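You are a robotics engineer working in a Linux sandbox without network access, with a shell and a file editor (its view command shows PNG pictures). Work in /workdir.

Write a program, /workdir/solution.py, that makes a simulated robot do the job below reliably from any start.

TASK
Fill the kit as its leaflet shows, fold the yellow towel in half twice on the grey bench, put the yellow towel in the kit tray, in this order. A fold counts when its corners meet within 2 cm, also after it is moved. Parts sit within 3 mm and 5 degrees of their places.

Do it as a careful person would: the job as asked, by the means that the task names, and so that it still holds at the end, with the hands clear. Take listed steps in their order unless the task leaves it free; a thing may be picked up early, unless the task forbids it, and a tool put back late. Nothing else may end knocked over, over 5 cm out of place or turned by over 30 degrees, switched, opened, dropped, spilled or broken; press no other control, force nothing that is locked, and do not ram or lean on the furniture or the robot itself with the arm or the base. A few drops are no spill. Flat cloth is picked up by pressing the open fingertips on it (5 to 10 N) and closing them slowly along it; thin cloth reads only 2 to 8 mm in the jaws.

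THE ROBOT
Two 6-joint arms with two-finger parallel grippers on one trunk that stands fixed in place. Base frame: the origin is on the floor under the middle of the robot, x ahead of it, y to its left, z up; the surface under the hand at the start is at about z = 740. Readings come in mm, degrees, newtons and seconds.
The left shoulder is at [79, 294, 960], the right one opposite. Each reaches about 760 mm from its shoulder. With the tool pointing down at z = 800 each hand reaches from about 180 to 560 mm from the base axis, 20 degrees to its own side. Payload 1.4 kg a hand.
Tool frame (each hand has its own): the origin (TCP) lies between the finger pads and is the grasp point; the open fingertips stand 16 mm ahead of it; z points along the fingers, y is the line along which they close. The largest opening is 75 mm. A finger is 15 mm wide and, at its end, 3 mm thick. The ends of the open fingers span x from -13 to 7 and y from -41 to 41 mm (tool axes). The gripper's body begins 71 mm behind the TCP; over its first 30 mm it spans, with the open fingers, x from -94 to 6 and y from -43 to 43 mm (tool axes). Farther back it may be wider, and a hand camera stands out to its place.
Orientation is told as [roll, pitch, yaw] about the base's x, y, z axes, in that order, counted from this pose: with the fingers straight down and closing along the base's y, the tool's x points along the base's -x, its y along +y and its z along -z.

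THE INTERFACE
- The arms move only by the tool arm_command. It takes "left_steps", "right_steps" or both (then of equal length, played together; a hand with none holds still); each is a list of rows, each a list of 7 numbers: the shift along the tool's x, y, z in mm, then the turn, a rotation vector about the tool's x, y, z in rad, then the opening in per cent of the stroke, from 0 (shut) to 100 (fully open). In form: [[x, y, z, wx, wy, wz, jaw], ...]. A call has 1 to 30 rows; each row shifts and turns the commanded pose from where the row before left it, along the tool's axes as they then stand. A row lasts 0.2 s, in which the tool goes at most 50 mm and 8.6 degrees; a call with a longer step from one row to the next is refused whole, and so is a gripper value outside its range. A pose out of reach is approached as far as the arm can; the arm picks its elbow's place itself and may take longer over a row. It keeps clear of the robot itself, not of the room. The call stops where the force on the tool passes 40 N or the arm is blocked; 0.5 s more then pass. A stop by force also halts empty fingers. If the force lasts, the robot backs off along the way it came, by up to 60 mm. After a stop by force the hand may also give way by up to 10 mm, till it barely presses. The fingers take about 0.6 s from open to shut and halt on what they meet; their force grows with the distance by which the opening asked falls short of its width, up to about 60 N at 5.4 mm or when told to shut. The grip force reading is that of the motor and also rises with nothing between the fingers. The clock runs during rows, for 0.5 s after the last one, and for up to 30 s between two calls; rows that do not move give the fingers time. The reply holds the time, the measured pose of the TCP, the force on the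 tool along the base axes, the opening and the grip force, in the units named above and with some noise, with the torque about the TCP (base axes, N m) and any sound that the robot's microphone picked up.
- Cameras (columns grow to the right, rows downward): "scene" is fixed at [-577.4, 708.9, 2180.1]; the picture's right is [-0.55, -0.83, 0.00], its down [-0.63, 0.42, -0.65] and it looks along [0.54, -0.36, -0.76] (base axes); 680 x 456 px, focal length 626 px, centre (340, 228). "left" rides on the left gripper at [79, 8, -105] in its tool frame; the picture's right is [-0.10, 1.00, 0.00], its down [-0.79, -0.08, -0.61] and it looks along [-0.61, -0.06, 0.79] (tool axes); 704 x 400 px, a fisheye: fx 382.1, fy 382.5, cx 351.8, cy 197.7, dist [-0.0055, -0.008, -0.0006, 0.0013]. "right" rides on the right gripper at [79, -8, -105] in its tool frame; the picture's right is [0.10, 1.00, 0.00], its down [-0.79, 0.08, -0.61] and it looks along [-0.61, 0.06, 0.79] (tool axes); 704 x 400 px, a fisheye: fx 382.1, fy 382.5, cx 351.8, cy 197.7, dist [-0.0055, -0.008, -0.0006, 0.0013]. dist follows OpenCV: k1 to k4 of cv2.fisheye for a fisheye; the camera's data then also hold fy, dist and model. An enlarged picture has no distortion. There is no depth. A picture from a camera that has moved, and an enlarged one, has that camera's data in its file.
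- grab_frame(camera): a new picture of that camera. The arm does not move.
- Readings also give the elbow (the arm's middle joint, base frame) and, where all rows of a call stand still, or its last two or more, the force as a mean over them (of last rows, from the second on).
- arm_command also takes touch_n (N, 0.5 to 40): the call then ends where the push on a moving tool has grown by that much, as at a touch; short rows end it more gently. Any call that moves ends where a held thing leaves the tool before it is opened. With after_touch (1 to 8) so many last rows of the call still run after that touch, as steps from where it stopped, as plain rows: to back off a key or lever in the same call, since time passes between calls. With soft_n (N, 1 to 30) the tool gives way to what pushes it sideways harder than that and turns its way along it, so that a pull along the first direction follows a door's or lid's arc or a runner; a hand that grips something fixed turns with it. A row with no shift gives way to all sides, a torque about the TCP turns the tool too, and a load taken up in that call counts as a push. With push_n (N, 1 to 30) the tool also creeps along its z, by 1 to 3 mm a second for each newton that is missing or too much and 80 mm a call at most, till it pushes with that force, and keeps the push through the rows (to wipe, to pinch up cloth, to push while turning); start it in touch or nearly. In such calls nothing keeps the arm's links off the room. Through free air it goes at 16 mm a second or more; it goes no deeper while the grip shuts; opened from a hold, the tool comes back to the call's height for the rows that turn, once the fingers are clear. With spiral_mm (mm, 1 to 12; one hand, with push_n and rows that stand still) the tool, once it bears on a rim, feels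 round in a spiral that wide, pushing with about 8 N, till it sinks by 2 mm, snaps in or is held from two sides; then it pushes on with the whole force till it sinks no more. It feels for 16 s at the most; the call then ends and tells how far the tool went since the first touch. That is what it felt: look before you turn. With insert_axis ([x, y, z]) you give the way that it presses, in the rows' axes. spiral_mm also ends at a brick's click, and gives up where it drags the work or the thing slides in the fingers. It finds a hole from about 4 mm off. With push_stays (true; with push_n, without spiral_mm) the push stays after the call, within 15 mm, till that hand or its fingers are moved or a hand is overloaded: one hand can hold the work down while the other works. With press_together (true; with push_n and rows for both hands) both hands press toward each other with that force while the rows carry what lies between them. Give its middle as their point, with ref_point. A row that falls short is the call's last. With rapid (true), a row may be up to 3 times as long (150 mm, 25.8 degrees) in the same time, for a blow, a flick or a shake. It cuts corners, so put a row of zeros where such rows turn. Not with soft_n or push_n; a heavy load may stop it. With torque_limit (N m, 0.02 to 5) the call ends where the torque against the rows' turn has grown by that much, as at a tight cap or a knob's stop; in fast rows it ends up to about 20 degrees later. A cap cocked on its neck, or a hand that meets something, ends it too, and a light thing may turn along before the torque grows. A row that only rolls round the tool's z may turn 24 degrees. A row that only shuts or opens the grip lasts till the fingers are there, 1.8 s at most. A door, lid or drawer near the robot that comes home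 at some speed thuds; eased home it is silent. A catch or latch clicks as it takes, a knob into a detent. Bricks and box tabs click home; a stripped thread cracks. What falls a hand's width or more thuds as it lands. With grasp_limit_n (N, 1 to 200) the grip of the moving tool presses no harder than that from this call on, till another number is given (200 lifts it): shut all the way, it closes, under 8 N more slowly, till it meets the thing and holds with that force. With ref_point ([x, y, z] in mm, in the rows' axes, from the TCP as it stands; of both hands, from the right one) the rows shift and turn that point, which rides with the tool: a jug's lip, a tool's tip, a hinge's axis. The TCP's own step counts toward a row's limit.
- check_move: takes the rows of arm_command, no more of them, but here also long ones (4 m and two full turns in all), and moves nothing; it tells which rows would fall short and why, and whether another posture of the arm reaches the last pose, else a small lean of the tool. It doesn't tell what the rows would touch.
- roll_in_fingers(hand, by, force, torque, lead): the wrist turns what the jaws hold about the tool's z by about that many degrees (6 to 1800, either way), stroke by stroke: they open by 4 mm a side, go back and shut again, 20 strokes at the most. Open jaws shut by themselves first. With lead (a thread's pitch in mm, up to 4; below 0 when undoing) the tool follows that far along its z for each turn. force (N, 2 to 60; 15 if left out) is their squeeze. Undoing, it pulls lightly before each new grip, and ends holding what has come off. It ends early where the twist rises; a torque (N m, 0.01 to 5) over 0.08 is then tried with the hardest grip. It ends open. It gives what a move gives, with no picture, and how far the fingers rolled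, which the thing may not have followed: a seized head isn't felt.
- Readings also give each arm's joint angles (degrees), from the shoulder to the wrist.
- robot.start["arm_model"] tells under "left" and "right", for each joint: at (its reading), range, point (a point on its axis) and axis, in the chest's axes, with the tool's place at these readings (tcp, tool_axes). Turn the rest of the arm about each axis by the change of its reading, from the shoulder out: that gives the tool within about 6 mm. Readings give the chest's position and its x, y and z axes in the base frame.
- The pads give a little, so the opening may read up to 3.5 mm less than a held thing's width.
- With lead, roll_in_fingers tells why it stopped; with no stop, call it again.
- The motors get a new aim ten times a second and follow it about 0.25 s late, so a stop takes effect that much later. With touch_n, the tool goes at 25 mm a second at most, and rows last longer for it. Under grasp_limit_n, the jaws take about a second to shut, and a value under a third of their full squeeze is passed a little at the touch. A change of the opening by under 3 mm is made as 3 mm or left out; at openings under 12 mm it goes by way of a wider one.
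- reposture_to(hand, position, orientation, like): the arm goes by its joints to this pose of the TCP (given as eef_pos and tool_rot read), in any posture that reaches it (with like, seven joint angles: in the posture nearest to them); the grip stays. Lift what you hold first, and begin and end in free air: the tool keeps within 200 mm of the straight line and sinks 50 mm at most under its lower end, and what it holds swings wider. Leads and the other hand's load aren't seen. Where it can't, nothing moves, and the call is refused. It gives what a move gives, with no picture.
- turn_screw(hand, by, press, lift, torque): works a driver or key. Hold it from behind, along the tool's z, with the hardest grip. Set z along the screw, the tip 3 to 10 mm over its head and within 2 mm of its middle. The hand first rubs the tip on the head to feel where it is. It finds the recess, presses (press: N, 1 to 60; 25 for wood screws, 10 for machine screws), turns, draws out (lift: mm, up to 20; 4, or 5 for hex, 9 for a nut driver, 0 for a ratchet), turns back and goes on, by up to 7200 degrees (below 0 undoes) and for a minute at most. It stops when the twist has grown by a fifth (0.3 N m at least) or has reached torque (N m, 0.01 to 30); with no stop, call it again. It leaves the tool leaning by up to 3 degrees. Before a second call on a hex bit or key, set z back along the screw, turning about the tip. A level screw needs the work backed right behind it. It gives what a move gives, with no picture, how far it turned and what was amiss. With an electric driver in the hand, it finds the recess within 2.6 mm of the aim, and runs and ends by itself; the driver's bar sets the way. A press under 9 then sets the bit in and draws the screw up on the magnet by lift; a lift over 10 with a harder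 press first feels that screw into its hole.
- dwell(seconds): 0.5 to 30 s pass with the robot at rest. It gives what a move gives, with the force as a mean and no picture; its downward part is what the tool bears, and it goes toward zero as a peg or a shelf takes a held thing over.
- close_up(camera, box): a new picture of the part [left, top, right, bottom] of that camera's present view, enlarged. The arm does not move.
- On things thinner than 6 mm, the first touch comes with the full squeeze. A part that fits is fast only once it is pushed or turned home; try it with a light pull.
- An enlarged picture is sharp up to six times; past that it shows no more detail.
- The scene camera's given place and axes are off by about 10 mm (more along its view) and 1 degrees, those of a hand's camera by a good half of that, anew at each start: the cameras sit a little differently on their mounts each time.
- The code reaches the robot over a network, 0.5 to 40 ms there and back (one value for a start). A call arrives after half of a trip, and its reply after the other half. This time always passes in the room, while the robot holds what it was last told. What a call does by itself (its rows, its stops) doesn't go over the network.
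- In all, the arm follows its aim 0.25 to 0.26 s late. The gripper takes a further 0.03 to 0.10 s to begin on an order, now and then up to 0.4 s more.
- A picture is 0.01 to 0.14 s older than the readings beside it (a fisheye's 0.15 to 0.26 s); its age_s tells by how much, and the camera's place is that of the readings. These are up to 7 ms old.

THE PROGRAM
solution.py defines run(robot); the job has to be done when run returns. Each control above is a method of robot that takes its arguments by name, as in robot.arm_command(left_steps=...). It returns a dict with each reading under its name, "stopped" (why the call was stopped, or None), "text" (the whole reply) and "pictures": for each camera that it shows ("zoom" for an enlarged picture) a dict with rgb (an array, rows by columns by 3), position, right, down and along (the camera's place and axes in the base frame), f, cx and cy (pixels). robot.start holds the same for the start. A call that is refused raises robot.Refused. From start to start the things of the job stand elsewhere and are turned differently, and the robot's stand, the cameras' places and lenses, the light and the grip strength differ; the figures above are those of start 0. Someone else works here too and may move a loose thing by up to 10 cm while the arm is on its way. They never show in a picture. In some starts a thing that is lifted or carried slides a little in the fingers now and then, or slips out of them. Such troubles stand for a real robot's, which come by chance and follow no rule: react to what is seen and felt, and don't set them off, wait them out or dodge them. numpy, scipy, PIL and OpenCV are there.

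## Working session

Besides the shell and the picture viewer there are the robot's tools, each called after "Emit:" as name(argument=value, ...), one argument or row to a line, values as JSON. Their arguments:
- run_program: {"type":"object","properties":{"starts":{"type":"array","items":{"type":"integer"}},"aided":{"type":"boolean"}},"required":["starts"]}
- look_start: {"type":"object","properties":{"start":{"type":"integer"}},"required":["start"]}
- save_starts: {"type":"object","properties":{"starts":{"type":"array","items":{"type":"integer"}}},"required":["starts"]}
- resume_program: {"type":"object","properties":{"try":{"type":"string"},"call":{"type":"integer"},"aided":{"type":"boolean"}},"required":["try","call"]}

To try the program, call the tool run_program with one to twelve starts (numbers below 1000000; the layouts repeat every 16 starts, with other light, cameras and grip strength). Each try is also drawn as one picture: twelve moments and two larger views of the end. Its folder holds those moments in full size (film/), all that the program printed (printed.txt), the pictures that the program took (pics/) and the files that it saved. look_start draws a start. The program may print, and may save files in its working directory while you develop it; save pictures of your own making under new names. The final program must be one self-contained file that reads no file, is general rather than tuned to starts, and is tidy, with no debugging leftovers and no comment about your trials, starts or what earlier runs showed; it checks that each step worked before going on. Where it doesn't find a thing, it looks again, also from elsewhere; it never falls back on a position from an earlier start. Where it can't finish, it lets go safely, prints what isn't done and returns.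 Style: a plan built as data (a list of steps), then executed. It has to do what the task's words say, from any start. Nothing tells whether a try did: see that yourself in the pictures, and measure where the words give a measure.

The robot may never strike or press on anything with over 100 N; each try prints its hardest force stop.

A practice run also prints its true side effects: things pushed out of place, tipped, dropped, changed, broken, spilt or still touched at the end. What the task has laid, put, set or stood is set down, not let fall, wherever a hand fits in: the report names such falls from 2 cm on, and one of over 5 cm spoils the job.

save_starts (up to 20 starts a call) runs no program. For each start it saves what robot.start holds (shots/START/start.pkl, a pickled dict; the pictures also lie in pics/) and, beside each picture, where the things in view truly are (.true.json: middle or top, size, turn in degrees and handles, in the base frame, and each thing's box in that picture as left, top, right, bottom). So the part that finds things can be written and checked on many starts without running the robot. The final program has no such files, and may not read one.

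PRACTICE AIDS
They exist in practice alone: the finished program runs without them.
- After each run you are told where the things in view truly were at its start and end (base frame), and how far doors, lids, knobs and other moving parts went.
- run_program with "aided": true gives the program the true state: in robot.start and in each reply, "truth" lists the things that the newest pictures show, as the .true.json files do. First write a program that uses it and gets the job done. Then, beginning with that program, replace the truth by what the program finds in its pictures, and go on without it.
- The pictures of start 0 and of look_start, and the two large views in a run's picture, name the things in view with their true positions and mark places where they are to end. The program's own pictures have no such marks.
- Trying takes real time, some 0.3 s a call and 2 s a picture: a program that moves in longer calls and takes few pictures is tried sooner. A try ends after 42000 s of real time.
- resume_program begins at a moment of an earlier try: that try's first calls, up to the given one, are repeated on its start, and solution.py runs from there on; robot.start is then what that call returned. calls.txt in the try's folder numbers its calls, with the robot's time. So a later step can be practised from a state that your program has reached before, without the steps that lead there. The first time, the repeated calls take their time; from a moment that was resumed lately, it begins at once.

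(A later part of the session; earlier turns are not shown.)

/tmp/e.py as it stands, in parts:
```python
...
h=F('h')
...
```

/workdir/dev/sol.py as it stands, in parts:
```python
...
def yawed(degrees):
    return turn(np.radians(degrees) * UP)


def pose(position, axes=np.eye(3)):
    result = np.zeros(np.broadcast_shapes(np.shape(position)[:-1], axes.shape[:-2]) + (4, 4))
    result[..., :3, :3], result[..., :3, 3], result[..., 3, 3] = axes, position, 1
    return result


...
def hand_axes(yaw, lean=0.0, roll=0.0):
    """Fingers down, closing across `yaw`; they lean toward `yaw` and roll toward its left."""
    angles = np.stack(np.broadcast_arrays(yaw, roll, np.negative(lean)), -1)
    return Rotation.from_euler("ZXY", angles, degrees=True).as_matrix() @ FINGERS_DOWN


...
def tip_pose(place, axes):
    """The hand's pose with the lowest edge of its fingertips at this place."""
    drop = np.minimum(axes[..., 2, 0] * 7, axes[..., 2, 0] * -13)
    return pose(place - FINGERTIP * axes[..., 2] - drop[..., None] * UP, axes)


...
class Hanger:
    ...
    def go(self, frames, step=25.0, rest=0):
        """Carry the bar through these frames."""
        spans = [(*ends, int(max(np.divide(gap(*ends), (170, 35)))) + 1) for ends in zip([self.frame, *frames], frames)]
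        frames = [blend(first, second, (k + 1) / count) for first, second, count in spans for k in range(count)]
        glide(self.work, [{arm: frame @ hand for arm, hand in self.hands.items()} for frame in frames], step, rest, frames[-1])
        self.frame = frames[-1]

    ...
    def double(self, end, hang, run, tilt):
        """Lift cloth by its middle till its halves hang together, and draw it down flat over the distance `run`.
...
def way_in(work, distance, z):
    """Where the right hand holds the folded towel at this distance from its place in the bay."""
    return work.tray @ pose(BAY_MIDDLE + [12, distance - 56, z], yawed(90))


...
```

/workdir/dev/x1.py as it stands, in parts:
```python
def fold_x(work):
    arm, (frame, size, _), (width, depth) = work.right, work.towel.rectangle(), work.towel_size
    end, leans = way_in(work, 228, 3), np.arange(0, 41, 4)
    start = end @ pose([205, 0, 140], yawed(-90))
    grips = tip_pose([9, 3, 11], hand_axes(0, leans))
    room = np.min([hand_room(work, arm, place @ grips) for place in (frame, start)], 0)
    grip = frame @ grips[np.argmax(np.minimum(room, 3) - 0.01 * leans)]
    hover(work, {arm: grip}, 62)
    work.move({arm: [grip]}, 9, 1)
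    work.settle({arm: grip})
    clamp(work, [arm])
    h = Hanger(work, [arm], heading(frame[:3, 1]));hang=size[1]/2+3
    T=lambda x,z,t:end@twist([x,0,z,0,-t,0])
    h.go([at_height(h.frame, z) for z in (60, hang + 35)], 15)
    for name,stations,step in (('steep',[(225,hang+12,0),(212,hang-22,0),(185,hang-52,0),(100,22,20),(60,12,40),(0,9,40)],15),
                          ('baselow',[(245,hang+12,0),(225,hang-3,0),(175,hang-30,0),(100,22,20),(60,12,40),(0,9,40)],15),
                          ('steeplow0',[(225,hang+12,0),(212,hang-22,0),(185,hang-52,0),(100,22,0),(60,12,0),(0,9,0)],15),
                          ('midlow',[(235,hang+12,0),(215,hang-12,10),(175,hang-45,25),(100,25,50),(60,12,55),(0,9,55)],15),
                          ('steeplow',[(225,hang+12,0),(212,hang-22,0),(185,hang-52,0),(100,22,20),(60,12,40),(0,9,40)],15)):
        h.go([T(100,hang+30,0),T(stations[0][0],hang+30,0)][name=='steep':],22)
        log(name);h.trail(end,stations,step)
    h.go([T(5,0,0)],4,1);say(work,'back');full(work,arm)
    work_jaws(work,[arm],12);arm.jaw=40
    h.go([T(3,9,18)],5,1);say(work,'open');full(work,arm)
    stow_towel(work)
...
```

```bash
cd /workdir; cut -c1-200 runs/176*/out.txt; cat src/f_kit.py
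```

```text
436: pinch 'r', 4.6
438: steep
439: bar [[568., 377., 204.], [1., 4., 160.]] [[1,-70,18],[11,-58,6],[21,-52,5],[38,-57,15]]
439: hung 0.0/39.2N z204 4.6/11.1N z160 [142,57,18] [[-12,10,-12],[-18,20,-13],[-13,37,-3]] SPREAD 39
440: laid 0.0/39.3N z204 4.6/10.1N z17 [135,-60,1] [[-4,39,0],[-2,41,2],[0,37,5]] SPREAD 41
441: baselow
442: bar [[548., 377., 204.], [0., 3., 160.]] [[-13,-72,24],[2,-65,6],[12,-63,7],[22,-66,14]]
442: hung 0.0/39.1N z204 4.3/9.7N z160 [144,63,24] [[-7,15,-18],[-9,25,-17],[-6,35,-10]] SPREAD 37
443: laid 0.0/39.0N z204 4.3/9.7N z16 [142,-64,1] [[-6,47,0],[-5,46,2],[-5,44,4]] SPREAD 47
444: steeplow0
445: bar [[568., 377., 204.], [0., 2., 160.]] [[-21,-72,25],[-1,-66,7],[9,-61,6],[16,-67,15]]
445: hung 0.0/39.1N z204 4.0/7.9N z160 [144,35,25] [[-6,20,-18],[-11,30,-19],[-5,37,-10]] SPREAD 39
446: laid 0.0/38.8N z204 4.3/9.7N z23 [148,-39,1] [[-10,17,0],[-14,22,0],[-12,19,1]] SPREAD 26
447: midlow
448: bar [[558., 377., 204.], [-1., 3., 159.]] [[-12,-73,17],[-4,-63,4],[6,-59,3],[8,-62,11]]
448: hung 0.0/39.2N z204 4.0/8.7N z159 [145,54,17] [[-10,8,-13],[-14,18,-14],[-11,20,-6]] SPREAD 27
449: laid 0.0/39.4N z204 4.0/8.5N z21 [147,-33,1] [[-8,14,0],[-14,17,1],[-12,12,3]] SPREAD 22
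450: steeplow
451: bar [[568., 377., 204.], [-1., 3., 158.]] [[-27,-71,19],[-12,-62,3],[-2,-57,1],[2,-62,10]]
451: hung 0.0/39.1N z204 4.0/7.5N z158 [143,29,19] [[-9,15,-16],[-14,25,-18],[-9,29,-9]] SPREAD 34
452: laid 0.0/38.8N z204 4.0/7.9N z18 [143,-69,1] [[4,21,2],[-10,48,0],[-8,45,1]] SPREAD 49
453: back 0.0/39.0N z204 4.3/9.4N z18 [143,-70,1] [[5,20,1],[-10,48,0],[-9,45,1]] SPREAD 49
456: open 0.0/39.2N z204 39.6/0.2N z15 [143,-70,1] [[5,20,1],[-10,48,0],[-9,45,1]] SPREAD 49
460: pinch 'r', 5.3
464: out 0.0/39.3N z204 19.8/0.1N z85 [144,-268,6] [[1,0,3],[-16,12,2],[-15,6,4]] SPREAD 21
464: real time 238


# ---------------------------------------------------------------- filling the kit

GRIP_HEIGHT, PAD_AHEAD, CARRY_HEIGHT = 36.0, 8.0, 54.0
JAW_SPARE = 18.0
# A part that lies on its side is gripped this far above its axis, to keep the slanting fingers off the bench.
LYING_LIFT = 5.0


def hand_points(arm, opening):
    """The hand's outline, with further points all along the fingers."""
    shares = np.array([0.1, 0.2, 0.35, 0.5, 0.75])[:, None, None]
    fingers = [hull[:4] + shares * (hull[4:] - hull[:4]) for hull in gripper_hulls(opening, 84)[:2]]
    return np.vstack([arm.outline(opening), *fingers[0], *fingers[1]])


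def parts_room(work, points, but):
    """Distance of points from all parts but one."""
    room = np.full(points.shape[:-1], 500.0)
    for order, frame in known_frames(work, but).items():
        x, y, z = np.moveaxis(apply(inverse(frame), points), -1, 0)
        across = [np.hypot(x, y)] if order.kind == "jar" else [abs(x), abs(y)]
        along = np.maximum(z - PART_HEIGHT, -z)
        room = np.minimum(room, outside(*np.subtract(across, HALF_WIDTH[order.kind]), along))
    return room


def hand_merit(work, order, tools, opening):
    """How freely the hand can come down to each pose and rise again; negative where it cannot."""
    arm = work.right
    above = shifted(tools, CARRY_HEIGHT * UP)
    merit = np.min([arm.slack(tools) - 1.5, arm.slack(above) - 1.5,
                    arm.body_room(tools) - 6, arm.body_room(above) - 6], 0)
    shape = hand_points(arm, opening)
    points, margin = apply_each(tools[merit > 0], shape), np.where(shape[:, 2] > -10, 0, 6)
    rooms = [points[..., 2] - margin - 1, work.leaflet_room(points) - 6, parts_room(work, points, order) - 3,
             work.tray_room(points) - margin + 1]
    merit[merit > 0] = np.minimum(merit[merit > 0], np.min(rooms, (0, 2), initial=8))
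    return merit


def grip_pose(yaw, lean, roll=0.0):
    """The hand's pose in the frame of the part that it grips."""
    return pose((GRIP_HEIGHT - PAD_AHEAD) * UP, hand_axes(yaw, lean, roll)) @ pose([0, 0, -PAD_AHEAD])


def grips(work, order, askew, spare):
    """Ways to take a part: the hand's poses, how the part then sits in it, and their merits."""
    part = work.parts[order]
    yaws = np.arange(0, 360, 10) if order.kind == "jar" else np.add.outer(np.arange(0, 360, 90), askew)
    leans = np.arange(-180, 180, 4) if part.fallen else np.arange(-24, 57, 4)
    yaw, lean, roll = (axis.ravel() for axis in np.meshgrid(yaws, leans, np.arange(-12, 13, 4)))
    higher = pose(part.frame[2, :3] * [LYING_LIFT, LYING_LIFT, (2 * GRIP_HEIGHT - PART_HEIGHT) * (part.frame[2, 2] < -0.5)])
    tools = part.frame @ higher @ grip_pose(yaw, lean, roll)
    slew = wrapped(yaw, 90) * (order.kind == "stamp")
    holds = inverse(higher @ grip_pose(yaw - slew, lean))
    merit = hand_merit(work, order, tools, 2 * HALF_WIDTH[order.kind] + spare)
    fit = merit > 0
    return tools[fit], holds[fit], (merit - 0.1 * abs(lean) - 0.5 * abs(roll) - 0.3 * abs(slew))[fit]


def seats(work, order):
    """The poses in which a part may sit in its pocket."""
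    yaws = np.arange(0, 360, 15) if order.kind == "jar" else np.zeros(1)
    return work.tray @ order.frame @ pose([0, 0, 0], turn(np.radians(yaws)[:, None] * UP))


def resting_places(work, order):
    """Free places on the bench, within easy reach, where a part can be stood and taken anew."""
    arm = work.right
    points = raised(grid(*BENCH + [[50, 50], [0, -700]], 20), 15).reshape(-1, 3)
    room = np.min([parts_room(work, points, order), work.tray_room(points), work.leaflet_room(points)], 0)
    ease = np.minimum(room, 70) - 0.3 * abs(length(points[:, :2] - arm.shoulder[:2]) - 370)
    chosen = raised(points[room > 40][np.argsort(-ease[room > 40])[:12]])
    return np.array([pose(place, yawed(yaw)) for place in chosen for yaw in range(0, 360, 30)]).reshape(-1, 4, 4)


def lying_places(work, order):
    """Poses in which a part that cannot be stood up in one go can be laid, so that it can be from there."""
    lying = resting_places(work, order) @ twist([-PART_HEIGHT / 2, 0, HALF_WIDTH[order.kind], 0, 90, 0])
    ease = np.min([hand_merit(work, order, lying @ twist([-LYING_LIFT, 0, 0, slew, 0, 0]) @ grip_pose(0, 52), STROKE / 2)
                   for slew in (-20, 20)], 0)
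    return np.array([place @ pose([0, 0, 0], yawed(yaw)) for place in lying[ease > 0] for yaw in range(0, 360, 90)]).reshape(-1, 4, 4)


def best_goal(work, order, hold, goals):
    """The one among these poses of a part that is easiest to reach with the part so held, or None."""
    tools = goals @ inverse(hold)
    merit = hand_merit(work, order, tools, 2 * HALF_WIDTH[order.kind] + 8)
    effort = abs(work.right.angles_for(tools)[:, 5]) + abs(heading(goals[:, :3, 0])) / 100
    ease = np.where(merit > 0, merit - effort, -np.inf)
    return goals[np.argmax(ease)] if (merit > 0).any() else None


def plan_transfer(work, order, destination, spare):
    """The best grip, hold and goal that take a part to one of the poses that `destination` gives."""
    if work.parts[order].fallen and destination is seats:
        return None
    tools, holds, merits = grips(work, order, [0] if destination is seats else np.arange(-40, 41, 10), spare)
    goals = destination(work, order)
    lowest = apply_each(goals[:4, None] @ inverse(holds), work.right.outline(STROKE / 2))[..., 2].min(-1)
    usable = np.flatnonzero((lowest > 3).any(0))
    for k in usable[np.argsort(-merits[usable])][:150]:
        goal = best_goal(work, order, holds[k], goals)
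        if goal is not None:
            return tools[k], holds[k], goal
    return None


def holding(arm, order):
    return arm.width > 2 * HALF_WIDTH[order.kind] - 6


def seen_hold(view, tool, kind, hold):
    """How the part sits in the hand by this picture; it may have slid or swung in the fingers."""
    frame = fit_part(view, tool, kind, tool @ hold, (9, 1, 14, 0, 21, 0))
    return hold if frame is None else inverse(tool) @ frame


def drawn_back(tool, share=1.0):
    """The pose from which the hand goes in for this grip."""
    return shifted(tool @ pose([0, 0, -24 * share]), 18 * share * UP)


def aim(work, order, tool):
    """Look at the part from just above; returns the corrected grip, or None if the part is elsewhere."""
    arm, expected = work.right, work.parts[order]
    work.tag = 'hover'
    view = work.look(arm)
    noticed = not expected.fallen and order in notice_parts(work, view, expected.place + [[-130], [130]])
    distance, angle = gap(expected.frame, work.parts[order].frame)
    if distance > 8 or angle > 10:
        log('moved', distance, angle)
        return None
    frame = fit_part(view, arm.tool, order.kind, work.parts[order].frame, (14, 12, 14, 0, 0, 0))
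    log('take', order.kind, round(heading(order.tint)), expected.place, noticed, view.dbg)
    if frame is None and not noticed:
        find_parts(work, [order])
        return None
    return shifted(tool, (work.parts[order].frame if frame is None else frame)[:3, 3] - expected.frame[:3, 3])


def take(work, order, tool, spare):
    """Grip the part and lift it; returns whether it is in the hand."""
    arm = work.right
    arm.jaw = 2 * HALF_WIDTH[order.kind] + spare
    work.swing(arm, drawn_back(tool), GRIP_HEIGHT + CARRY_HEIGHT)
    tool = aim(work, order, tool)
    if tool is None:
        return False
    work.move({arm: [drawn_back(tool, 0.65), shifted(tool, 1.5 * UP)]}, step=10, rest=1)
    work.settle({arm: tool}, 3, 2)
    work.set_jaws({arm: 0}, grasp_limit_n=40)
    work.move({arm: [shifted(tool, CARRY_HEIGHT * UP)]}, step=18)
    if holding(arm, order):
        del work.parts[order]
    return holding(arm, order)


def tray_near(work, view):
    """The tray's pose as this picture shows it, if it is still where it was."""
    return track_tray(view, work.tray, (12, 8, 5, 3, 2, 2), work.taken, (10, 10, 3, 1, 1, 3))


def line_up(work, order, hold, seat):
    """Bring the held part just over its pocket; returns how it is held and where the seat is."""
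    arm, tray = work.right, work.tray
    for clearance in (22, 18):
        view = work.look(arm)
        VIEWS[-1].update(hold=hold, kind=order.kind)
        hold = seen_hold(view, arm.tool, order.kind, hold)
        d = view.dbg
        view.hide(body_points(order.kind, arm.tool @ hold, 2), 2)
        tray = tray_near(work, view)
        log('  hold', *d, 'tray', view.dbg)
        if tray is None or not holding(arm, order):
            return hold, None
        work.tray = levelled(tray)
        work.move({arm: [shifted(tray @ seat @ inverse(hold), clearance * UP)]}, step=12, rest=1)
    return hold, tray @ seat


def sink(work, hold, seat):
    """Lower the part into its pocket; if it lands on the foam, try again a little to each side."""
    arm, goal = work.right, seat @ inverse(hold)
    depth = FOAM_TOP - TRAY_FLOOR

    def offset():
        return (inverse(seat) @ arm.tool @ hold)[:3, 3]

    o = []
    for aside in [np.zeros(2), *2.2 * toward(heading(goal[:3, 0]) + np.array([0, 180, 90, 270]))]:
        above = shifted(goal, raised(aside, depth + 4))
        work.move({arm: [above]}, step=4, rest=1)
        work.settle({arm: above}, 1.8, 2)
        work.move({arm: [shifted(arm.aim, raised(0.4 * (above - arm.tool)[:2, 3], -depth - 1))]}, step=4, rest=1)
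        o.append(offset())
        if offset()[2] < depth - 4:
            work.move({arm: [shifted(arm.aim, -5 * UP)]}, step=3, rest=1)
        if offset()[2] < depth - 5.5:
            log('  down', len(o), *o, offset(), SETTLE[-2:])
            return True
    log('  stuck', *o)
    return False


def is_seated(work, view, order):
    """Whether the picture shows the part down in its pocket, the right way round."""
    tray = tray_near(work, view)
    seat = (work.tray if tray is None else tray) @ order.frame
    for part in parts_in(work, view, seat[:2, 3] + [[-40], [40]], seat[2, 3]):
        distance, angle = gap(seat, part.turned_like(order).frame)
        log('  seated', view.dbg, round(distance, 1), round(angle, 1), part.dbg)
        if order_for(work, part) is order and distance < 2.5 and (order.kind == "jar" or angle < 4):
            return True
    return False


def insert(work, order, hold, seat):
    """Put the held part into its pocket, and take it up again as long as it does not sit well."""
    arm, width = work.right, 2 * HALF_WIDTH[order.kind]
    seat = inverse(work.tray) @ seat
    for _ in range(3):
        above = shifted(work.tray @ seat @ inverse(hold), (CARRY_HEIGHT - TRAY_FLOOR) * UP)
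        if not (work.swing(arm, above, GRIP_HEIGHT + CARRY_HEIGHT) and holding(arm, order)):
            break
        work.tag = 'held'
        hold, place = line_up(work, order, hold, seat)
        if place is None:
            refind_tray(work)
        elif sink(work, hold, place):
            goal = arm.tool
            work.move({arm: [goal]})
            work.set_jaws({arm: width + 8})
            work.move({arm: [shifted(goal, 25 * UP)]}, step=9)
            arm.jaw = width + JAW_SPARE
            work.move({arm: [shifted(goal, 55 * UP)]}, rest=2)
            work.filled.add(order)
            work.tag = 'done'
            if is_seated(work, work.look(arm), order):
                return
            work.filled.remove(order)
            work.move({arm: [shifted(goal, 4 * UP)]}, step=12, rest=1)
            work.set_jaws({arm: 0})
    set_down(work, order, hold, best_goal(work, order, hold, resting_places(work, order)))


def set_down(work, order, hold, place):
    """Stand the held part on the bench, and see where it is."""
    arm = work.right
    if holding(arm, order):
        if place is None:
            raise Failure(f"there is no room to set the {order.kind} down")
        work.swing(arm, shifted(place @ inverse(hold), 22 * UP), GRIP_HEIGHT + CARRY_HEIGHT)
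        goal = place @ inverse(seen_hold(work.look(arm), arm.tool, order.kind, hold))
        work.move({arm: [shifted(goal, 8 * UP), shifted(goal, -UP)]}, step=5, rest=1)
        work.set_jaws({arm: 2 * HALF_WIDTH[order.kind] + JAW_SPARE})
        work.move({arm: [shifted(goal, 45 * UP)]}, step=15, rest=2)
        work.tag = 'rest'
        if order in notice_parts(work, work.look(arm), place[:2, 3] + [[-80], [80]]):
            return
    find_parts(work, [order])


def fish_out(work, order):
    """Take a part that lies askew just as it comes between the wide open fingers, and lay it on the free bench."""
    arm, middle = work.right, work.parts[order].middle
    yaw, lean = (axis.ravel() for axis in np.meshgrid(np.arange(0, 360, 10), (0, 10, -10, 20, -20, 30)))
    tools = pose(raised(middle[:2], max(middle[2], 16) + PAD_AHEAD), hand_axes(yaw, lean))
    merit = hand_merit(work, order, tools, STROKE)
    tool = tools[np.argmax(np.where(merit > 0, merit - 0.1 * abs(lean), -np.inf))]
    hold = inverse(tool) @ pose(middle - PART_HEIGHT / 2 * UP)
    place = best_goal(work, order, hold, resting_places(work, order))
    log('fish', middle, told({arm: tool}), merit.max(), place is not None)
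    if merit.max() <= 0 or place is None:
        return
    arm.jaw = STROKE
    if work.swing(arm, shifted(tool, CARRY_HEIGHT * UP), GRIP_HEIGHT + CARRY_HEIGHT):
        work.move({arm: [tool]}, step=6, touch_n=10)
        work.set_jaws({arm: 0}, grasp_limit_n=40)
        work.move({arm: [shifted(tool, CARRY_HEIGHT * UP)]}, step=18)
    if holding(arm, order):
        goal = place @ inverse(hold)
        work.swing(arm, at_height(goal, CARRY_HEIGHT), GRIP_HEIGHT + CARRY_HEIGHT)
        work.move({arm: [at_height(goal, PART_HEIGHT / 2)]}, step=4, touch_n=8)
        work.set_jaws({arm: STROKE})
        work.move({arm: [at_height(goal, GRIP_HEIGHT + CARRY_HEIGHT)]}, step=15)
    find_parts(work, [order])


def fill_pockets(work, kind):
    """Put all parts of this kind into their pockets, the nearest first."""
    misses = Counter()
    for _ in range(25):
        pending = [order for order in work.parts if order.kind == kind]
        if not pending:
            return
        pending.sort(key=lambda order: length(work.parts[order].place - work.right.shoulder[:2]))
        for destination, spare, order in itertools.product((seats, resting_places, lying_places),
                                                           (JAW_SPARE, JAW_SPARE / 2), pending):
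            transfer = plan_transfer(work, order, destination, spare)
            if transfer:
                break
        else:
            raise Failure(f"no {kind} that is left can be reached")
        tool, hold, goal = transfer
        log('plan', destination.__name__, told({work.right: tool}))
        if take(work, order, tool, spare):
            (insert if destination is seats else set_down)(work, order, hold, goal)
        elif work.parts[order].fallen:
            misses[order] += 1
            if misses[order] % 2 == 0:
                fish_out(work, order)
    raise Failure(f"not every {kind} went into its pocket")


def check_kit(work):
    """See that every part sits in its pocket; those that do not count as loose again."""
    doubtful = list(work.orders)
    for within in (400, 330, 290):
        tops = apply(work.tray, raised([order.place for order in doubtful], TRAY_FLOOR + PART_HEIGHT))
        marks = np.vstack([foam_marks(work)[::4], (tops[:, None] + raised(25 * section("jar", 4)[0])).reshape(-1, 3)])
        work.face(work.right, marks, border=30, within=within, steepness=0.8)
        work.tag = 'kit'
        view = work.look(work.right)
        doubtful = [order for order in doubtful if not is_seated(work, view, order)]
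        log('kit', len(doubtful))
        if not doubtful:
            return
    work.filled -= set(doubtful)
    raise Failure(f"{len(doubtful)} of the kit's parts are not in their pockets")
```

```bash
cd /workdir && python3 - <<'EOF'
s=open('dev/x1.py').read()
s=s.replace('tip_pose([9, 3, 11]','tip_pose([5, 3, 11]')
a=s.index("    for name,stations");b=s.index("        h.go([T(100,hang")
s=s[:a]+'''    for name,stations,step in (('steep',[(215,hang+12,0),(203,hang-22,0),(175,hang-47,10),(25,20,40),(0,9,40)],15),
                          ('base',[(215,hang+12,0),(195,hang-3,0),(140,hang-27,10),(25,20,40),(0,9,40)],15),
                          ('line',[(255,hang+12,0),(235,hang-15,0),(195,hang-45,10),(25,20,40),(0,9,40)],15),
                          ('steep0',[(215,hang+12,0),(203,hang-22,0),(175,hang-47,0),(25,20,0),(0,9,0)],15),
                          ('steep2',[(215,hang+12,0),(203,hang-22,0),(175,hang-47,10),(25,20,40),(0,9,40)],15)):
'''+s[b:]
open('dev/x1.py','w').write(s)
EOF
./mk.sh dev/x1.py
```

```text
(no output)
```

Emit:
resume_program(
  try="171_start91",
  call=429,
  aided=true,
)

```text
start 91: the program ran to its end; ended at 1033 s after 35 calls; force stops 0; side effects: none; picture: runs/177_start91/film.png
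truly, at the start (base frame, mm): red plum stamp middle [572.0, -308.0, 760.0], turned -174.0 degrees; blue wave stamp middle [640.0, -223.0, 760.0], turned 39.0 degrees; green pine stamp middle [423.0, -368.0, 760.0], turned 5.0 degrees; purple iris stamp middle [440.0, -276.0, 760.0], turned 77.0 degrees; red ink jar middle [359.0, -236.0, 760.0], turned 89.0 degrees; blue ink jar middle [669.0, -369.0, 760.0], turned 170.0 degrees; green ink jar middle [510.0, -262.0, 760.0], turned -135.0 degrees; yellow towel middle [484.0, 264.0, 761.0], its own corners [[507.0, 295.0, 741.0], [512.0, 177.0, 745.0], [497.0, 196.0, 800.0], [373.0, 349.0, 741.0]], 26% lying open; grey bench top [635.0, 130.0, 740.0], turned 90.0 degrees; kit tray top [549.0, -55.0, 745.0], turned 90.0 degrees; kit tray middle [495.0, -55.0, 753.0], turned -90.0 degrees
truly, at the end (base frame, mm): red plum stamp middle [365.0, -318.0, 765.0], turned -90.0 degrees; blue wave stamp middle [365.0, -370.0, 765.0], turned -91.0 degrees; green pine stamp middle [366.0, -421.0, 765.0], turned -90.0 degrees; purple iris stamp middle [364.0, -473.0, 765.0], turned -90.0 degrees; red ink jar middle [416.0, -333.0, 765.0], turned -131.0 degrees; blue ink jar middle [415.0, -395.0, 765.0], turned -177.0 degrees; green ink jar middle [416.0, -460.0, 765.0], turned -92.0 degrees; yellow towel middle [561.0, -397.0, 749.0], its own corners [[633.0, -316.0, 746.0], [624.0, -307.0, 747.0], [622.0, -312.0, 757.0], [625.0, -313.0, 761.0]], 27% lying open; grey bench top [635.0, 130.0, 740.0], turned 90.0 degrees; kit tray top [555.0, -397.0, 745.0], turned 90.0 degrees; kit tray middle [501.0, -396.0, 753.0], turned -90.0 degrees
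```

```bash
cd /workdir; grep -v " bar " runs/177*/out.txt | cut -c1-200; grep -n -B4 "FAIL" runs/171_start114/out.txt | cut -c1-330
```

```text
436: pinch 'r', 4.6
438: steep
439: hung 0.0/39.0N z204 4.6/11.7N z157 [141,40,12] [[-12,9,-10],[-21,21,-11],[-11,35,-3]] SPREAD 37
440: laid 0.0/38.8N z204 4.6/12.2N z17 [146,-36,1] [[-12,17,0],[-13,18,1],[-11,15,3]] SPREAD 22
441: base
442: hung 0.0/39.1N z204 4.3/10.5N z158 [143,41,14] [[-11,4,-11],[-18,16,-13],[-9,27,-5]] SPREAD 29
443: laid 0.0/39.8N z204 4.3/10.1N z17 [144,-32,1] [[-9,14,0],[-13,17,0],[-11,13,2]] SPREAD 21
444: line
445: hung 0.0/38.7N z204 4.0/9.5N z162 [146,84,17] [[-9,8,-9],[-19,19,-12],[-9,29,-3]] SPREAD 31
446: laid 0.0/39.0N z204 4.0/9.7N z19 [146,-30,1] [[-6,5,1],[-10,13,0],[-9,10,2]] SPREAD 16
447: steep0
448: hung 0.0/39.6N z204 4.0/8.7N z158 [142,40,12] [[-9,6,-7],[-24,25,-11],[-13,36,-4]] SPREAD 38
449: laid 0.0/38.9N z204 4.3/10.0N z23 [143,-35,1] [[-8,9,1],[-11,-2,20],[-9,13,12]] SPREAD 23
450: steep2
451: hung 0.0/39.1N z204 4.0/9.3N z154 [142,36,8] [[-9,3,-7],[-23,22,-7],[-8,34,-3]] SPREAD 35
452: laid 0.0/39.5N z204 4.0/9.1N z17 [141,-30,1] [[-10,14,3],[-10,-16,19],[-3,6,13]] SPREAD 34
453: back 0.0/39.1N z204 4.3/9.9N z18 [140,-31,1] [[-11,14,3],[-10,-10,19],[-5,12,10]] SPREAD 29
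456: open 0.0/39.4N z204 39.9/0.0N z15 [140,-31,1] [[-11,14,2],[-10,-13,19],[-4,10,12]] SPREAD 32
460: pinch 'r', 5.9
464: out 0.0/39.5N z204 20.5/0.1N z87 [138,-261,6] [[-9,9,1],[-11,4,11],[-8,3,15]] SPREAD 17
464: real time 212
124-411: FLIP
125-413: RESYNC 32.83, 1.84
126-414: RESYNC 33.72, 3.73
127-415: RESYNC 26.60, 2.10
128:415: FAIL smooth the towel the right hand did not get where it was sent
--
201-571: hung 2.6/11.7N z298 3.4/12.8N z297 [[281,446,304],[262,457,49],[4,568,22],[37,600,288]]
202-572: laid 2.6/12.3N z53 3.4/12.7N z55 [[98,194,25],[199,337,16],[-47,530,1],[-156,341,39]]
203-575: open 74.9/0.0N z3 74.6/0.0N z4 [[87,142,2],[175,288,16],[-77,477,1],[-173,288,2]]
204-578: free 0.0/38.8N z109 0.0/34.0N z109 [[86,139,2],[173,284,16],[-78,475,1],[-175,286,3]]
205:578: FAIL smooth the towel the towel does not lie flat
--
233-636: RESYNC 39.60, 3.15
234-637: STOP stopped in row 7 right hand: the force on the tool passed its limit at 45 N the readings are from after the stop; the commanded pose is now the measured one
235-637: REACH ['right hand n: row 6 row 6: joint 4 at its end 1 is at the shoulder; short by 10.0 mm and 0.0 degrees']
236-637: RESYNC 34.62, 4.46
237:637: FAIL smooth the towel the right hand did not get where it was sent
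--
257-675: RESYNC 23.03, 1.99
258-676: RESYNC 22.50, 2.74
259-677: REACH ['right hand n: row 6 row 6: joint 4 at its end 1 is at the shoulder; short by 19.0 mm and 0.0 degrees']
260-677: RESYNC 19.80, 0.72
261:677: FAIL smooth the towel the right hand did not get where it was sent
```

```bash
cd /workdir && ./ed <<'EOF'
f=F('i')
f.rep('''    end, leans = way_in(work, 228, 3), np.arange(0, 41, 4)
    start = end @ pose([205, 0, 140], yawed(-90))
    grips = tip_pose([16, 3, 11], hand_axes(0, leans))''','''    end, run, leans = way_in(work, 228, 3), 255, np.arange(0, 41, 4)
    start = end @ pose([run, 0, 140], yawed(-90))
    grips = tip_pose([11, 3, 11], hand_axes(0, leans))''')
f.rep('''    hanger.double(end, size[1] / 2 + 3, 205, 0)
''','''    hanger.double(end @ pose([-5, 0, 0]), size[1] / 2 + 3, run, 40)
''')
EOF
sed -n '108,128p;222,262p' runs/171_start114/out.txt | cut -c1-250; python3 sm.py ^171; grep -n "def play" -A48 src/*.py | cut -d- -f3- | cut -c1-170
```

```text
362: stroked 0.0/38.8N z3 0.0/34.5N z5 [[220,384,19],[65,110,1],[-205,298,6],[-78,482,1]]
364: brushed 0.0/38.7N z-11 0.0/34.9N z4 [[200,387,1],[59,111,1],[-214,300,7],[-82,478,1]]
368: RESYNC 15.36, 1.49
377: shape 0.81 [-11. 316.] 63 [256. 325.] 26 [-10, -11, 17, 11] [[200,387,1],[59,111,1],[-214,300,7],[-82,478,1]]
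377: slacks [48.4 38.5] [-41, -46, 7, -21]
377: smooth ['r', 23, 0, 0, 'l', 23, 27, 0] 54 [6. -14. 35. 57.] 28, 44
381: stroked 0.0/38.4N z3 0.0/34.6N z3 [[228,375,1],[62,106,2],[-221,286,9],[-47,522,1]]
383: brushed 0.0/38.5N z2 0.0/35.2N z1 [[229,373,1],[59,111,1],[-226,289,6],[-44,528,1]]
394: shape 0.97 [0. 330.] 57 [309. 332.] 11 [3, -4, 15, -2] [[229,373,1],[59,111,1],[-226,289,6],[-44,528,1]]
394: slacks [17.3 -6.2] [-16, -23, 6, -19]
394: smooth ['r', 15, 0, 0, 'l', 15, 33, 0] 23 [2. -13. 19. 16.] 28, 44
398: stroked 0.0/38.6N z3 0.0/34.6N z3 [[238,367,1],[60,107,1],[-217,301,6],[-29,534,1]]
400: brushed 0.0/38.7N z3 0.0/34.7N z1 [[238,367,1],[57,110,1],[-218,305,6],[-25,535,1]]
411: shape 0.98 [9. 333.] 54 [311. 333.] 10 [2, -1, 14, 1] [[238,367,1],[57,110,1],[-218,305,6],[-25,535,1]]
411: slacks [13.2 -2.6] [-17, -16, 7, -18]
411: pair [188. 349. -25. 502.] 262 234 ['r', -18, 42, 0, 'l', -24, 39, 0]
411: FLIP
413: RESYNC 32.83, 1.84
414: RESYNC 33.72, 3.73
415: RESYNC 26.60, 2.10
415: FAIL smooth the towel the right hand did not get where it was sent
611: stroked 0.0/34.7N z1 0.0/34.7N z6 [[76,147,1],[206,367,14],[-80,483,3],[-173,310,34]]
613: brushed 0.0/35.1N z-10 0.0/35.3N z4 [[62,137,1],[211,379,11],[-100,482,2],[-206,298,30]]
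622: shape 0.81 [-0. 336.] -122 [284. 325.] 50 [[62,137,1],[211,379,11],[-100,482,2],[-207,298,30]]
622: slacks [70.6 20.5] [-10, -11, -14, -25]
622: smooth ['r', 24, 0, 0, 'l', 24, 30, 0] 77 [8. -37. 47. 64.] 28, 28
626: stroked 0.0/34.9N z6 0.0/35.2N z3 [[71,119,1],[221,380,21],[-49,533,12],[-161,345,28]]
628: brushed 0.0/34.7N z3 0.0/35.1N z1 [[49,136,1],[227,377,20],[-47,546,1],[-169,366,27]]
634: shape 0.81 [23. 360.] -130 [265. 324.] 25 [18, 18, -13, -9] [[49,136,1],[227,377,20],[-47,546,1],[-169,366,27]]
634: slacks [38.1 43.3] [-12, -3, -50, -39]
634: smooth ['r', 21, 36, 0, 'l', -89, 0, 0] 49 [0. 0. -49. -50.] 28, 28
635: RESYNC 41.40, 3.25
636: RESYNC 39.60, 3.15
637: STOP stopped in row 7 right hand: the force on the tool passed its limit at 45 N the readings are from after the stop; the commanded pose is now the measured one
637: REACH ['right hand n: row 6 row 6: joint 4 at its end 1 is at the shoulder; short by 10.0 mm and 0.0 degrees']
637: RESYNC 34.62, 4.46
637: FAIL smooth the towel the right hand did not get where it was sent
638: CP next 10 smooth_towel t 1732.9 2502
639: RESYNC 16.84, 2.01
642: shape 0.81 [21. 358.] -129 [261. 324.] 26 [13, 19, -14, -11] [[49,136,1],[227,377,20],[-47,546,1],[-169,366,27]]
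642: pair [-125. 375. 46. 192.] 250 43 ['l', 111, 0, 0, 'r', -35, 0, 0]
649: press [0.4 3.4 -0.3] [2.7 1.1 -2.6]
650: STOP stopped in row 11 right hand: the held thing left the tool; the commanded pose is now the measured one
651: pinch 'l', 15.6 'r', 2.4
652: wad 9.4
654: taut 273.26 257.53
654: release ['l', 112, 0, 0, 'r', -23, 0, 0]
655: bar [[-2., 127., 302.], [-2., -124., 302.]] [[-2,-160,284],[32,-122,61],[-21,199,90],[-15,140,273]]
655: hung 2.4/28.4N z302 2.4/11.1N z302 [[266,410,284],[255,460,61],[-37,602,90],[14,573,273]]
656: laid 2.4/28.1N z55 2.4/11.4N z53 [[94,159,35],[199,379,21],[-76,546,1],[-172,313,53]]
659: open 74.6/0.0N z2 74.9/0.0N z4 [[93,142,1],[201,378,21],[-74,550,1],[-194,311,14]]
662: free 0.0/36.2N z108 0.0/39.0N z110 [[72,130,1],[197,380,21],[-84,544,1],[-197,296,13]]
671: shape 0.87 [-0. 342.] 61 [276. 330.] 18 [-6, 4, 0, 15] [[72,130,1],[197,380,21],[-84,544,1],[-197,296,13]]
672: CP next 11 spread_towel t 1843.3 2693
672: slacks [17.2 42.5] [-30, -9, -18, -12]
672: smooth ['l', -78, 0, 0, 'r', 32, 42, 0] 48 [-23. -5. 28. -12.] 28, 28
675: RESYNC 23.03, 1.99
676: RESYNC 22.50, 2.74
677: REACH ['right hand n: row 6 row 6: joint 4 at its end 1 is at the shoulder; short by 19.0 mm and 0.0 degrees']
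677: RESYNC 19.80, 0.72
677: FAIL smooth the towel the right hand did not get where it was sent
678: CP next 10 smooth_towel t 1859.9 2703
171_start114 .23 T .47 H222 .58 H264 .85 S256x325/26 S309x332/11 S311x333/10 FLIP <<415:not get where it was sent>> .86 H246 .85 H214 .76 H184 .72 H247 .91 S315x336/13 S316x330/24 FLIP H236 <<578:the towel does not lie flat>> .72 H262 .73 S284x325/50 S265x324/25 STOP@637: R <<637:not get where it was sent>> .81 H257 .87 R <<677:not get where it was sent>> t2703
171_start130 <<148:that is left can be reached>> <<178:that is left can be reached>> <<210:that is left can be reached>> t437
171_start87 .25 T .43 H235 .38 H217 .4 H259 .44 T .36 H287 .5 H228 .58 H261 .53 T .43 H259 .36 H148 .51 H265 .61 T .42 H169 .86 t2868
171_start88 .26 T .33 H278 .31 T .38 H216 .45 H254 .75 S235x322/36 S291x315/27 S308x330/9 F1@453(156x336/5 e3,5) F2@496(389x160/5 e15) TRAY@514(156x160/5 e10) t2088
171_start89 .27 T .48 H271 .52 H229 .75 H233 .81 S312x313/26 S298x309/12 S303x306/13 S323x311/6 S325x312/6 F1@455(167x316/5 e2,14) F2@497(107x163/4 e43) TRAY@515(146x169/5 e20) t1895
171_start90 <<418:parts are not in their pockets>> .28 T .54 H277 .66 H254 .66 H262 .71 H262 .83 S281x333/13 S290x336/6 S288x334/8 S291x333/3 S294x334/3 <<736:the towel does not lie flat>> .94 H268 .74 S219x329/18 S227x327/13 S226x330/14 S227x330/13 S224x331/18 <<843:the towel does not lie flat>> .71 H257 .68 H263 .73 S277x337/16 S292x334/18 S290x334/18 S295x335/17 S297x336/14 <<986:the towel does not lie flat>> t2900
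171_start91 .28 T .55 H210 .76 S309x326/7 S312x328/7 F1@408(158x335/6 e3,7) F2@452(94x163/7 e26) TRAY@470(169x162/6 e17) t1425
171_start92 Rb Rb Rb .27 T .54 H246 .66 H246 .91 S305x313/10 S316x315/14 S315x314/10 S311x314/8 S317x317/14 <<455:the towel does not lie flat>> .94 H246 .77 S314x312/14 S326x311/9 F1@551(167x318/4 e3,14) F2@595(167x168/5 e18) TRAY@614(162x170/5 e9) t2057
171_start93 .29 T .34 H296 .47 H201 .65 H228 .72 S242x306/15 S247x301/27 S256x304/11 S274x298/21 S302x309/16 <<452:the towel does not lie flat>> .91 H251 .82 S286x307/16 S318x309/22 S320x313/7 S328x312/3 F1@574(167x317/3 e3,7) F2@613(91x165/6 e17) TRAY@631(162x172/6 e11) t2193
171_start94 .25 T .44 H210 .66 H211 .66 H208 .68 T .46 x H261 .47 H207 .65 H232 .68 T .36 H287 .41 H165 .6 H252 .8 S310x332/3 F1@624(156x335/12 e5,14) <<625:the towel's corners do not meet>> .5 H225 .53 <<656:656: FAIL spread the towel CAP>> t2820
171_start95 .27 T .39 H240 .38 H204 .52 H237 .7 H201 .63 T .54 H198 .83 S327x306/13 S327x310/18 S329x309/17 S327x309/14 S327x311/12 <<498:the towel does not lie flat>> .96 H239 .84 S327x312/7 S329x314/9 S329x314/7 FLIP H252 <<599:the towel does not lie flat>> .75 H241 .85 S313x313/10 S318x316/13 S328x317/6 F1@706(152x316/14 e6,13) <<707:the towel's corners do not meet>> .47 H215 .34 <<739:739: FAIL spread the towel CAP>> t2830
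171_start96 .28 T .4 H221 .56 H270 .73 S224x320/33 S227x328/14 S223x326/17 S225x327/15 S222x329/15 <<425:the towel does not lie flat>> .71 H263 .87 S304x333/27 S311x335/6 F1@530(157x338/4 e3,11) F2@573(94x160/5 e16) TRAY@591(165x157/7 e14) t1959
src/a_base.py:447:    def play(self, rows, **options):
        """Send rows for one or both arms; returns why they were stopped, if they were."""
        steps = {arm.hand + "_steps": values.tolist() for arm, values in rows.items()}
        reply = self.call("arm_command", **steps, **options)
        for arm, values in rows.items():
            arm.jaw = values[-1, 6] * STROKE / 100
        # Where one arm would meet the robot, the rows of both end there.
        stopped = reply["stopped"] or "".join(re.findall("would meet.*", reply["text"]))
        for arm in self.arms:
            if reply["stopped"] or (stopped and arm in rows) or f"{arm.hand} hand out of reach" in reply["text"]:
                arm.forget_command()
        return stopped

    def follow(self, paths, openings=None, **options):
        """Take each arm through its poses, a row each; cloth that brushes off the fingers does not end the move."""
        done, count = 0, max(map(len, paths.values()))
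        jaws = openings or {arm: [arm.jaw] * count for arm in paths}
        while done < count:
            part = slice(done, done + 30)
            stopped = self.play({arm: arm.rows_through(paths[arm][part], jaws[arm][part]) for arm in paths}, **options)
            loss = re.search(r"row (\d+).*left the tool", stopped or "")
            if stopped and not loss:
                return
            done += max(int(loss[1]) - 1, 1) if loss else 30

    def move(self, paths, step=39.0, rest=0, **options):
        """Take each arm in straight lines through its poses, the arms keeping time."""
        corners = {arm: [arm.aim, *path] for arm, path in paths.items()}
        fine = {arm: [] for arm in paths}
        for k in range(max(map(len, paths.values()))):
            spans = np.array([gap(*path[k:k + 2]) for path in corners.values()])
            count = max(1, int(np.ceil((spans / [step, 6.5]).max())))
            for arm, path in corners.items():
                fine[arm] += [blend(*path[k:k + 2], (i + 1) / count) for i in range(count)]
        self.follow({arm: path + path[-1:] * rest for arm, path in fine.items()}, **options)

    def settle(self, goals, tolerance=1.5, tries=3):
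        """Make up for what friction leaves undone."""
        for _ in range(tries):
            misses = {arm: (goal - arm.tool)[:3, 3] for arm, goal in goals.items()}
            SETTLE.append(round(float(max(map(length, misses.values()))), 1))
            if max(map(length, misses.values())) <= tolerance:
                return
            self.move({arm: [shifted(arm.aim, 0.7 * miss)] for arm, miss in misses.items()}, step=3, rest=1)

    def set_jaws(self, openings, **options):
        self.play({arm: np.array([[0] * 6 + [100 * openings[arm] / STROKE]] * 2) for arm in openings}, **options)

    def bear_down(self, arms, newtons):
```

```bash
cd /workdir && ls runs/171_start114 | grep -v '^cp' ; sed -n '408,417p;631,640p;672,679p' runs/171_start114/calls.txt | cut -c1-220; grep -n "def swing" -B48 -A62 src/*.py | cut -d- -f3- | cut -c1-170; sed -n 1,40p dev/dbg.py | cut -c1-260
```

```text
calls.txt
film
film.png
out.txt
pics
printed.txt
solution.py
views.pkl
408 979.0 s arm_command
409 983.6 s arm_command
410 984.6 s dwell
411 984.6 s grab_frame
412 992.3 s arm_command
413 994.9 s arm_command
414 996.4 s arm_command
415 998.5 s arm_command
416 999.6 s dwell
417 1006.9 s arm_command
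631 1716.0 s arm_command
632 1720.5 s arm_command
633 1721.6 s dwell
634 1721.6 s grab_frame
635 1728.5 s arm_command
636 1730.0 s arm_command
637 1731.9 s arm_command
638 1732.9 s dwell
639 1739.1 s arm_command
640 1740.7 s arm_command
672 1843.3 s dwell
673 1847.8 s arm_command
674 1854.4 s arm_command
675 1855.5 s arm_command
676 1857.1 s arm_command
677 1858.8 s arm_command
678 1859.9 s dwell

    @property
    def taken(self):
        return [order.place for order in self.filled]

    @property
    def facing(self):
        return heading(self.right.stand[:3, 0])

    def expect_towel(self, frame, low, high):
        self.towel_trailing = heading(frame[:3, 0])
        self.towel_area = apply(frame, raised(grid(low, high, 30))).reshape(-1, 3)

    def leaflet_room(self, points):
        """Distance of points from the leaflet; till it is found, from all the space behind the tray."""
        if self.leaflet is None:
            return TRAY_HALF[0] + 0.25 * points[..., 2] - points[..., 0]
        foot, half_width = self.leaflet
        x, y, z = np.moveaxis(apply(inverse(foot), points), -1, 0)
        lean = np.radians(LEAFLET_LEAN)
        return outside(z * np.sin(lean) - x * np.cos(lean), abs(y) - half_width, z - LEAFLET_HEIGHT)

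    def tray_room(self, points):
        x, y, z = np.moveaxis(apply(inverse(self.tray), points), -1, 0)
        beyond = outside(abs(x) - TRAY_HALF[0], abs(y) - TRAY_HALF[1])
        walls = np.minimum(abs(beyond + TRAY_WALL / 2), abs(x - FOAM_END - TRAY_WALL / 2)) - TRAY_WALL / 2
        return np.min([outside(beyond, z - TRAY_FLOOR), outside(beyond, x - FOAM_END, z - FOAM_TOP),
                       outside(np.maximum(beyond, walls), z - TRAY_RIM)], 0)

    @staticmethod
    def drawn_in(arm, bearing, z=200.0):
        return pose(raised(arm.shoulder[:2] + 300 * toward(bearing), z), hand_axes(bearing))

    def route(self, arm, goal, floor):
        """A way to the pose through free air above `floor`, with the hand drawn in if need be."""
        first, last = (at_height(tool, max(tool[2, 3], floor)) for tool in (arm.tool, goal))
        bearings = [arm.bearing(tool[:3, 3]) for tool in (first, last)]
        near, far = (self.drawn_in(arm, bearing, floor + 20) for bearing in bearings)
        high = [self.drawn_in(arm, bearing) for bearing in bearings]
        routes, other = [], self.other(arm)
        for detour in ([], [near], [far], high[:1], high[1:], high):
            path = arm.joint_path([first, *detour, last])
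            path[:, 2, 3] = np.maximum(path[:, 2, 3], floor)
            room = np.min([self.leaflet_room(apply_each(path, arm.outline(arm.width))).min(1) - 45,
                           arm.body_room(path) - 5, arms_apart((arm, path), (other, other.tool[None]))[:, 0] - 25], 0)
            routes.append((np.maximum(-room, 0).max() + 4 * len(routes), [first, *path, goal]))
        return min(routes, key=lambda route: route[0])[1]

src/c_cell.py:74:    def swing(self, arm, goal, floor=110.0):
        """Go to a pose through free air; returns whether the hand got there."""
        for extra in (0, 0, 50):
            self.move({arm: self.route(arm, goal, floor + extra)}, rest=2)
            if gap(arm.tool, goal)[0] < 14:
                return True
            log('RESYNC', gap(arm.tool, goal))
            arm.forget_command()
        return False

    def reach(self, arm, goal, floor=110.0):
        if not self.swing(arm, goal, floor):
            raise Failure(f"the {arm.hand} hand did not get where it was sent")

    def outward(self, arm, tool, distance):
        """The pose shifted to the arm's own side."""
        return shifted(tool, distance * unit(arm.shoulder - self.other(arm).shoulder))

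    def parking(self, arm):
        return self.drawn_in(arm, self.facing + (65 if arm is self.left else -65), 220)

    def is_parked(self, arm):
        return gap(arm.tool, self.parking(arm))[0] < 40

    def park(self, arm):
        """Fold the arm away to its own side."""
        if not self.is_parked(arm):
            self.reach(arm, self.parking(arm))

    def lookouts(self, arm, count=30000):
        """A random choice of tool poses in free air from which the camera can look round."""
        bearing = np.radians(self.random.uniform(-110, 110, count))
        reach, z = self.random.uniform(170, 620, count), self.random.uniform(110, 400, count)
        places = np.c_[arm.pivot[:2] + reach[:, None] * toward(np.degrees(bearing)), BENCH_HEIGHT + z]
        wrists = self.random.uniform([-65, -45, -110], [20, 45, 110], (count, 3))
        axes = turn(bearing[:, None] * UP) @ Rotation.from_euler("YXZ", wrists, degrees=True).as_matrix()
        tools = arm.stand @ pose(places, axes @ FINGERS_DOWN)
        tools = tools[arm.slack(tools) > 5]
        points = apply_each(tools, arm.outline(arm.width))
        free = (points[..., 2] > 90) & (self.leaflet_room(points) > 45)
        tools, other = tools[free.all(1) & (arm.body_room(tools) > 35)], self.other(arm)
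        return tools[arms_apart((arm, tools), (other, other.tool[None]))[:, 0] > 50]

    @staticmethod
    def in_sight(arm, tools, points, border=12):
        """For each tool pose, which of the points its camera would have in plain view."""
        lens, cameras = arm.lens, tools @ arm.mount
        lens.frame, lens.clear = arm.mount, np.ones_like(lens.clear)
        for hull in gripper_hulls(arm.width):
            lens.hide(hull, border + 8)
        pixels = lens.pixels(apply_each(inverse(cameras), points))
        inside = ((pixels > border) & (pixels < lens.size - border)).all(-1)
        columns, rows = np.moveaxis(np.clip(pixels, 0, lens.size - 1).astype(int), -1, 0)
        return inside & (lens.clear[rows, columns] > 0) & arm.sees_past_platform(cameras[:, None, :3, 3], points)

    def face(self, arm, points, border=20, within=400, normal=UP, steepness=0.7):
        """Take the camera to where it sees most of the points, and squarely; returns which it sees."""
        tools = self.lookouts(arm)
        sight = (tools @ arm.mount)[:, None, :3, 3] - points
        squareness = unit(sight) @ normal
        seen = self.in_sight(arm, tools, points, border) & (length(sight) < within) & (squareness > steepness)
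        effort = length(arm.angles_for(tools) - arm.angles_for(arm.tool))
        best = np.argmax((seen * (1 + squareness)).mean(1) - 0.02 * effort)

import pickle, time
np.set_printoptions(precision=1,suppress=True,linewidth=200)
_T0=time.time()
def log(*a):
    import re
    t=' '.join(map(str,a));t=re.sub(r'np\.\w+|array|, dtype=\w+|[()]','',t);t=re.sub(r'(\.\d\d)\d+',r'\1',t);t=re.sub(r' +',' ',t).replace('[ ','[').replace(' ]',']')
    with open('out.txt','a') as f:print(f'{getattr(Rig,"n",0)}:',t,file=f)
_call=Rig.call;Rig.n=0;SETTLE=[];Rig.truth={};VIEWS=[]
def _dcall(self,control,**k):
    if time.time()-_T0>getattr(Rig,'cap',9999)+700:raise RuntimeError('HARD CAP')
    r=_call(self,control,**k);Rig.n+=1;self.last=r
    for t in r.get('truth') or []:
        if 'centre' in t:Rig.truth[t['name']]=t
    if r.get('stopped') and 'touch' not in str(r['stopped']):log('STOP',r['stopped'])
    if 'out of reach' in r.get('text',''):log('REACH',[l[:11]+l[56:190] for l in r['text'].split('\n') if 'out of reach' in l],*([[np.degrees(a.angles_for(a.aim)).round() for a in self.arms],arms_apart(*[(a,a.aim[None]) for a in self.arms])] if 'other arm' in 
    return r
Rig.call=_dcall
_look=Rig.look
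def _dlook(self,arm,at=None):
    v=_look(self,arm,at);d=dict(v.__dict__);d['clear']=(v.clear>0);VIEWS.append(dict(view=d,n=Rig.n,hand=arm.hand,tool=arm.tool,width=arm.width,truth=dict(Rig.truth),T0=getattr(Rig,'T0',None),tag=getattr(self,'tag','')));return v
Rig.look=_dlook
def save_state(w,f='state.pkl'):
    pickle.dump(dict(arms=[(a.rough_stand,a.errors) for a in w.arms],truth=Rig.truth,extra={k:v for k,v in w.__dict__.items() if k in('tray','leaflet','bench')}),open(f,'wb'))
def save_views():
    for v in VIEWS:
        d=v['view'];d['rgb']=cv2.imencode('.jpg',d['rgb'],[cv2.IMWRITE_JPEG_QUALITY,97,cv2.IMWRITE_JPEG_SAMPLING_FACTOR,cv2.IMWRITE_JPEG_SAMPLING_FACTOR_444])[1];d['clear']=cv2.imencode('.png',np.uint8(d['clear']))[1]
    pickle.dump(VIEWS,open('views.pkl','wb'))
def load_state(w,S):
    for a,(r,e) in zip(w.arms,S['arms']):a.rough_stand=r;a.set_errors(e);a.calibrated=True
    w.__dict__.update(S['extra']);Rig.truth.update(S['truth'])
def TT():
    t=Rig.truth['kit tray'];return inverse(pose([*t['centre'][:2],740],yawed(t['yaw']+90)))
import traceback
def guarded(f):
    def run(robot):
        try:f(robot)
        except Failure as e:log('FAILURE',e)
        except Exception:open('out.txt','a').write(traceback.format_exc()[-900:])
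        finally:save_views();log('real time',round(time.time()-_T0))
```

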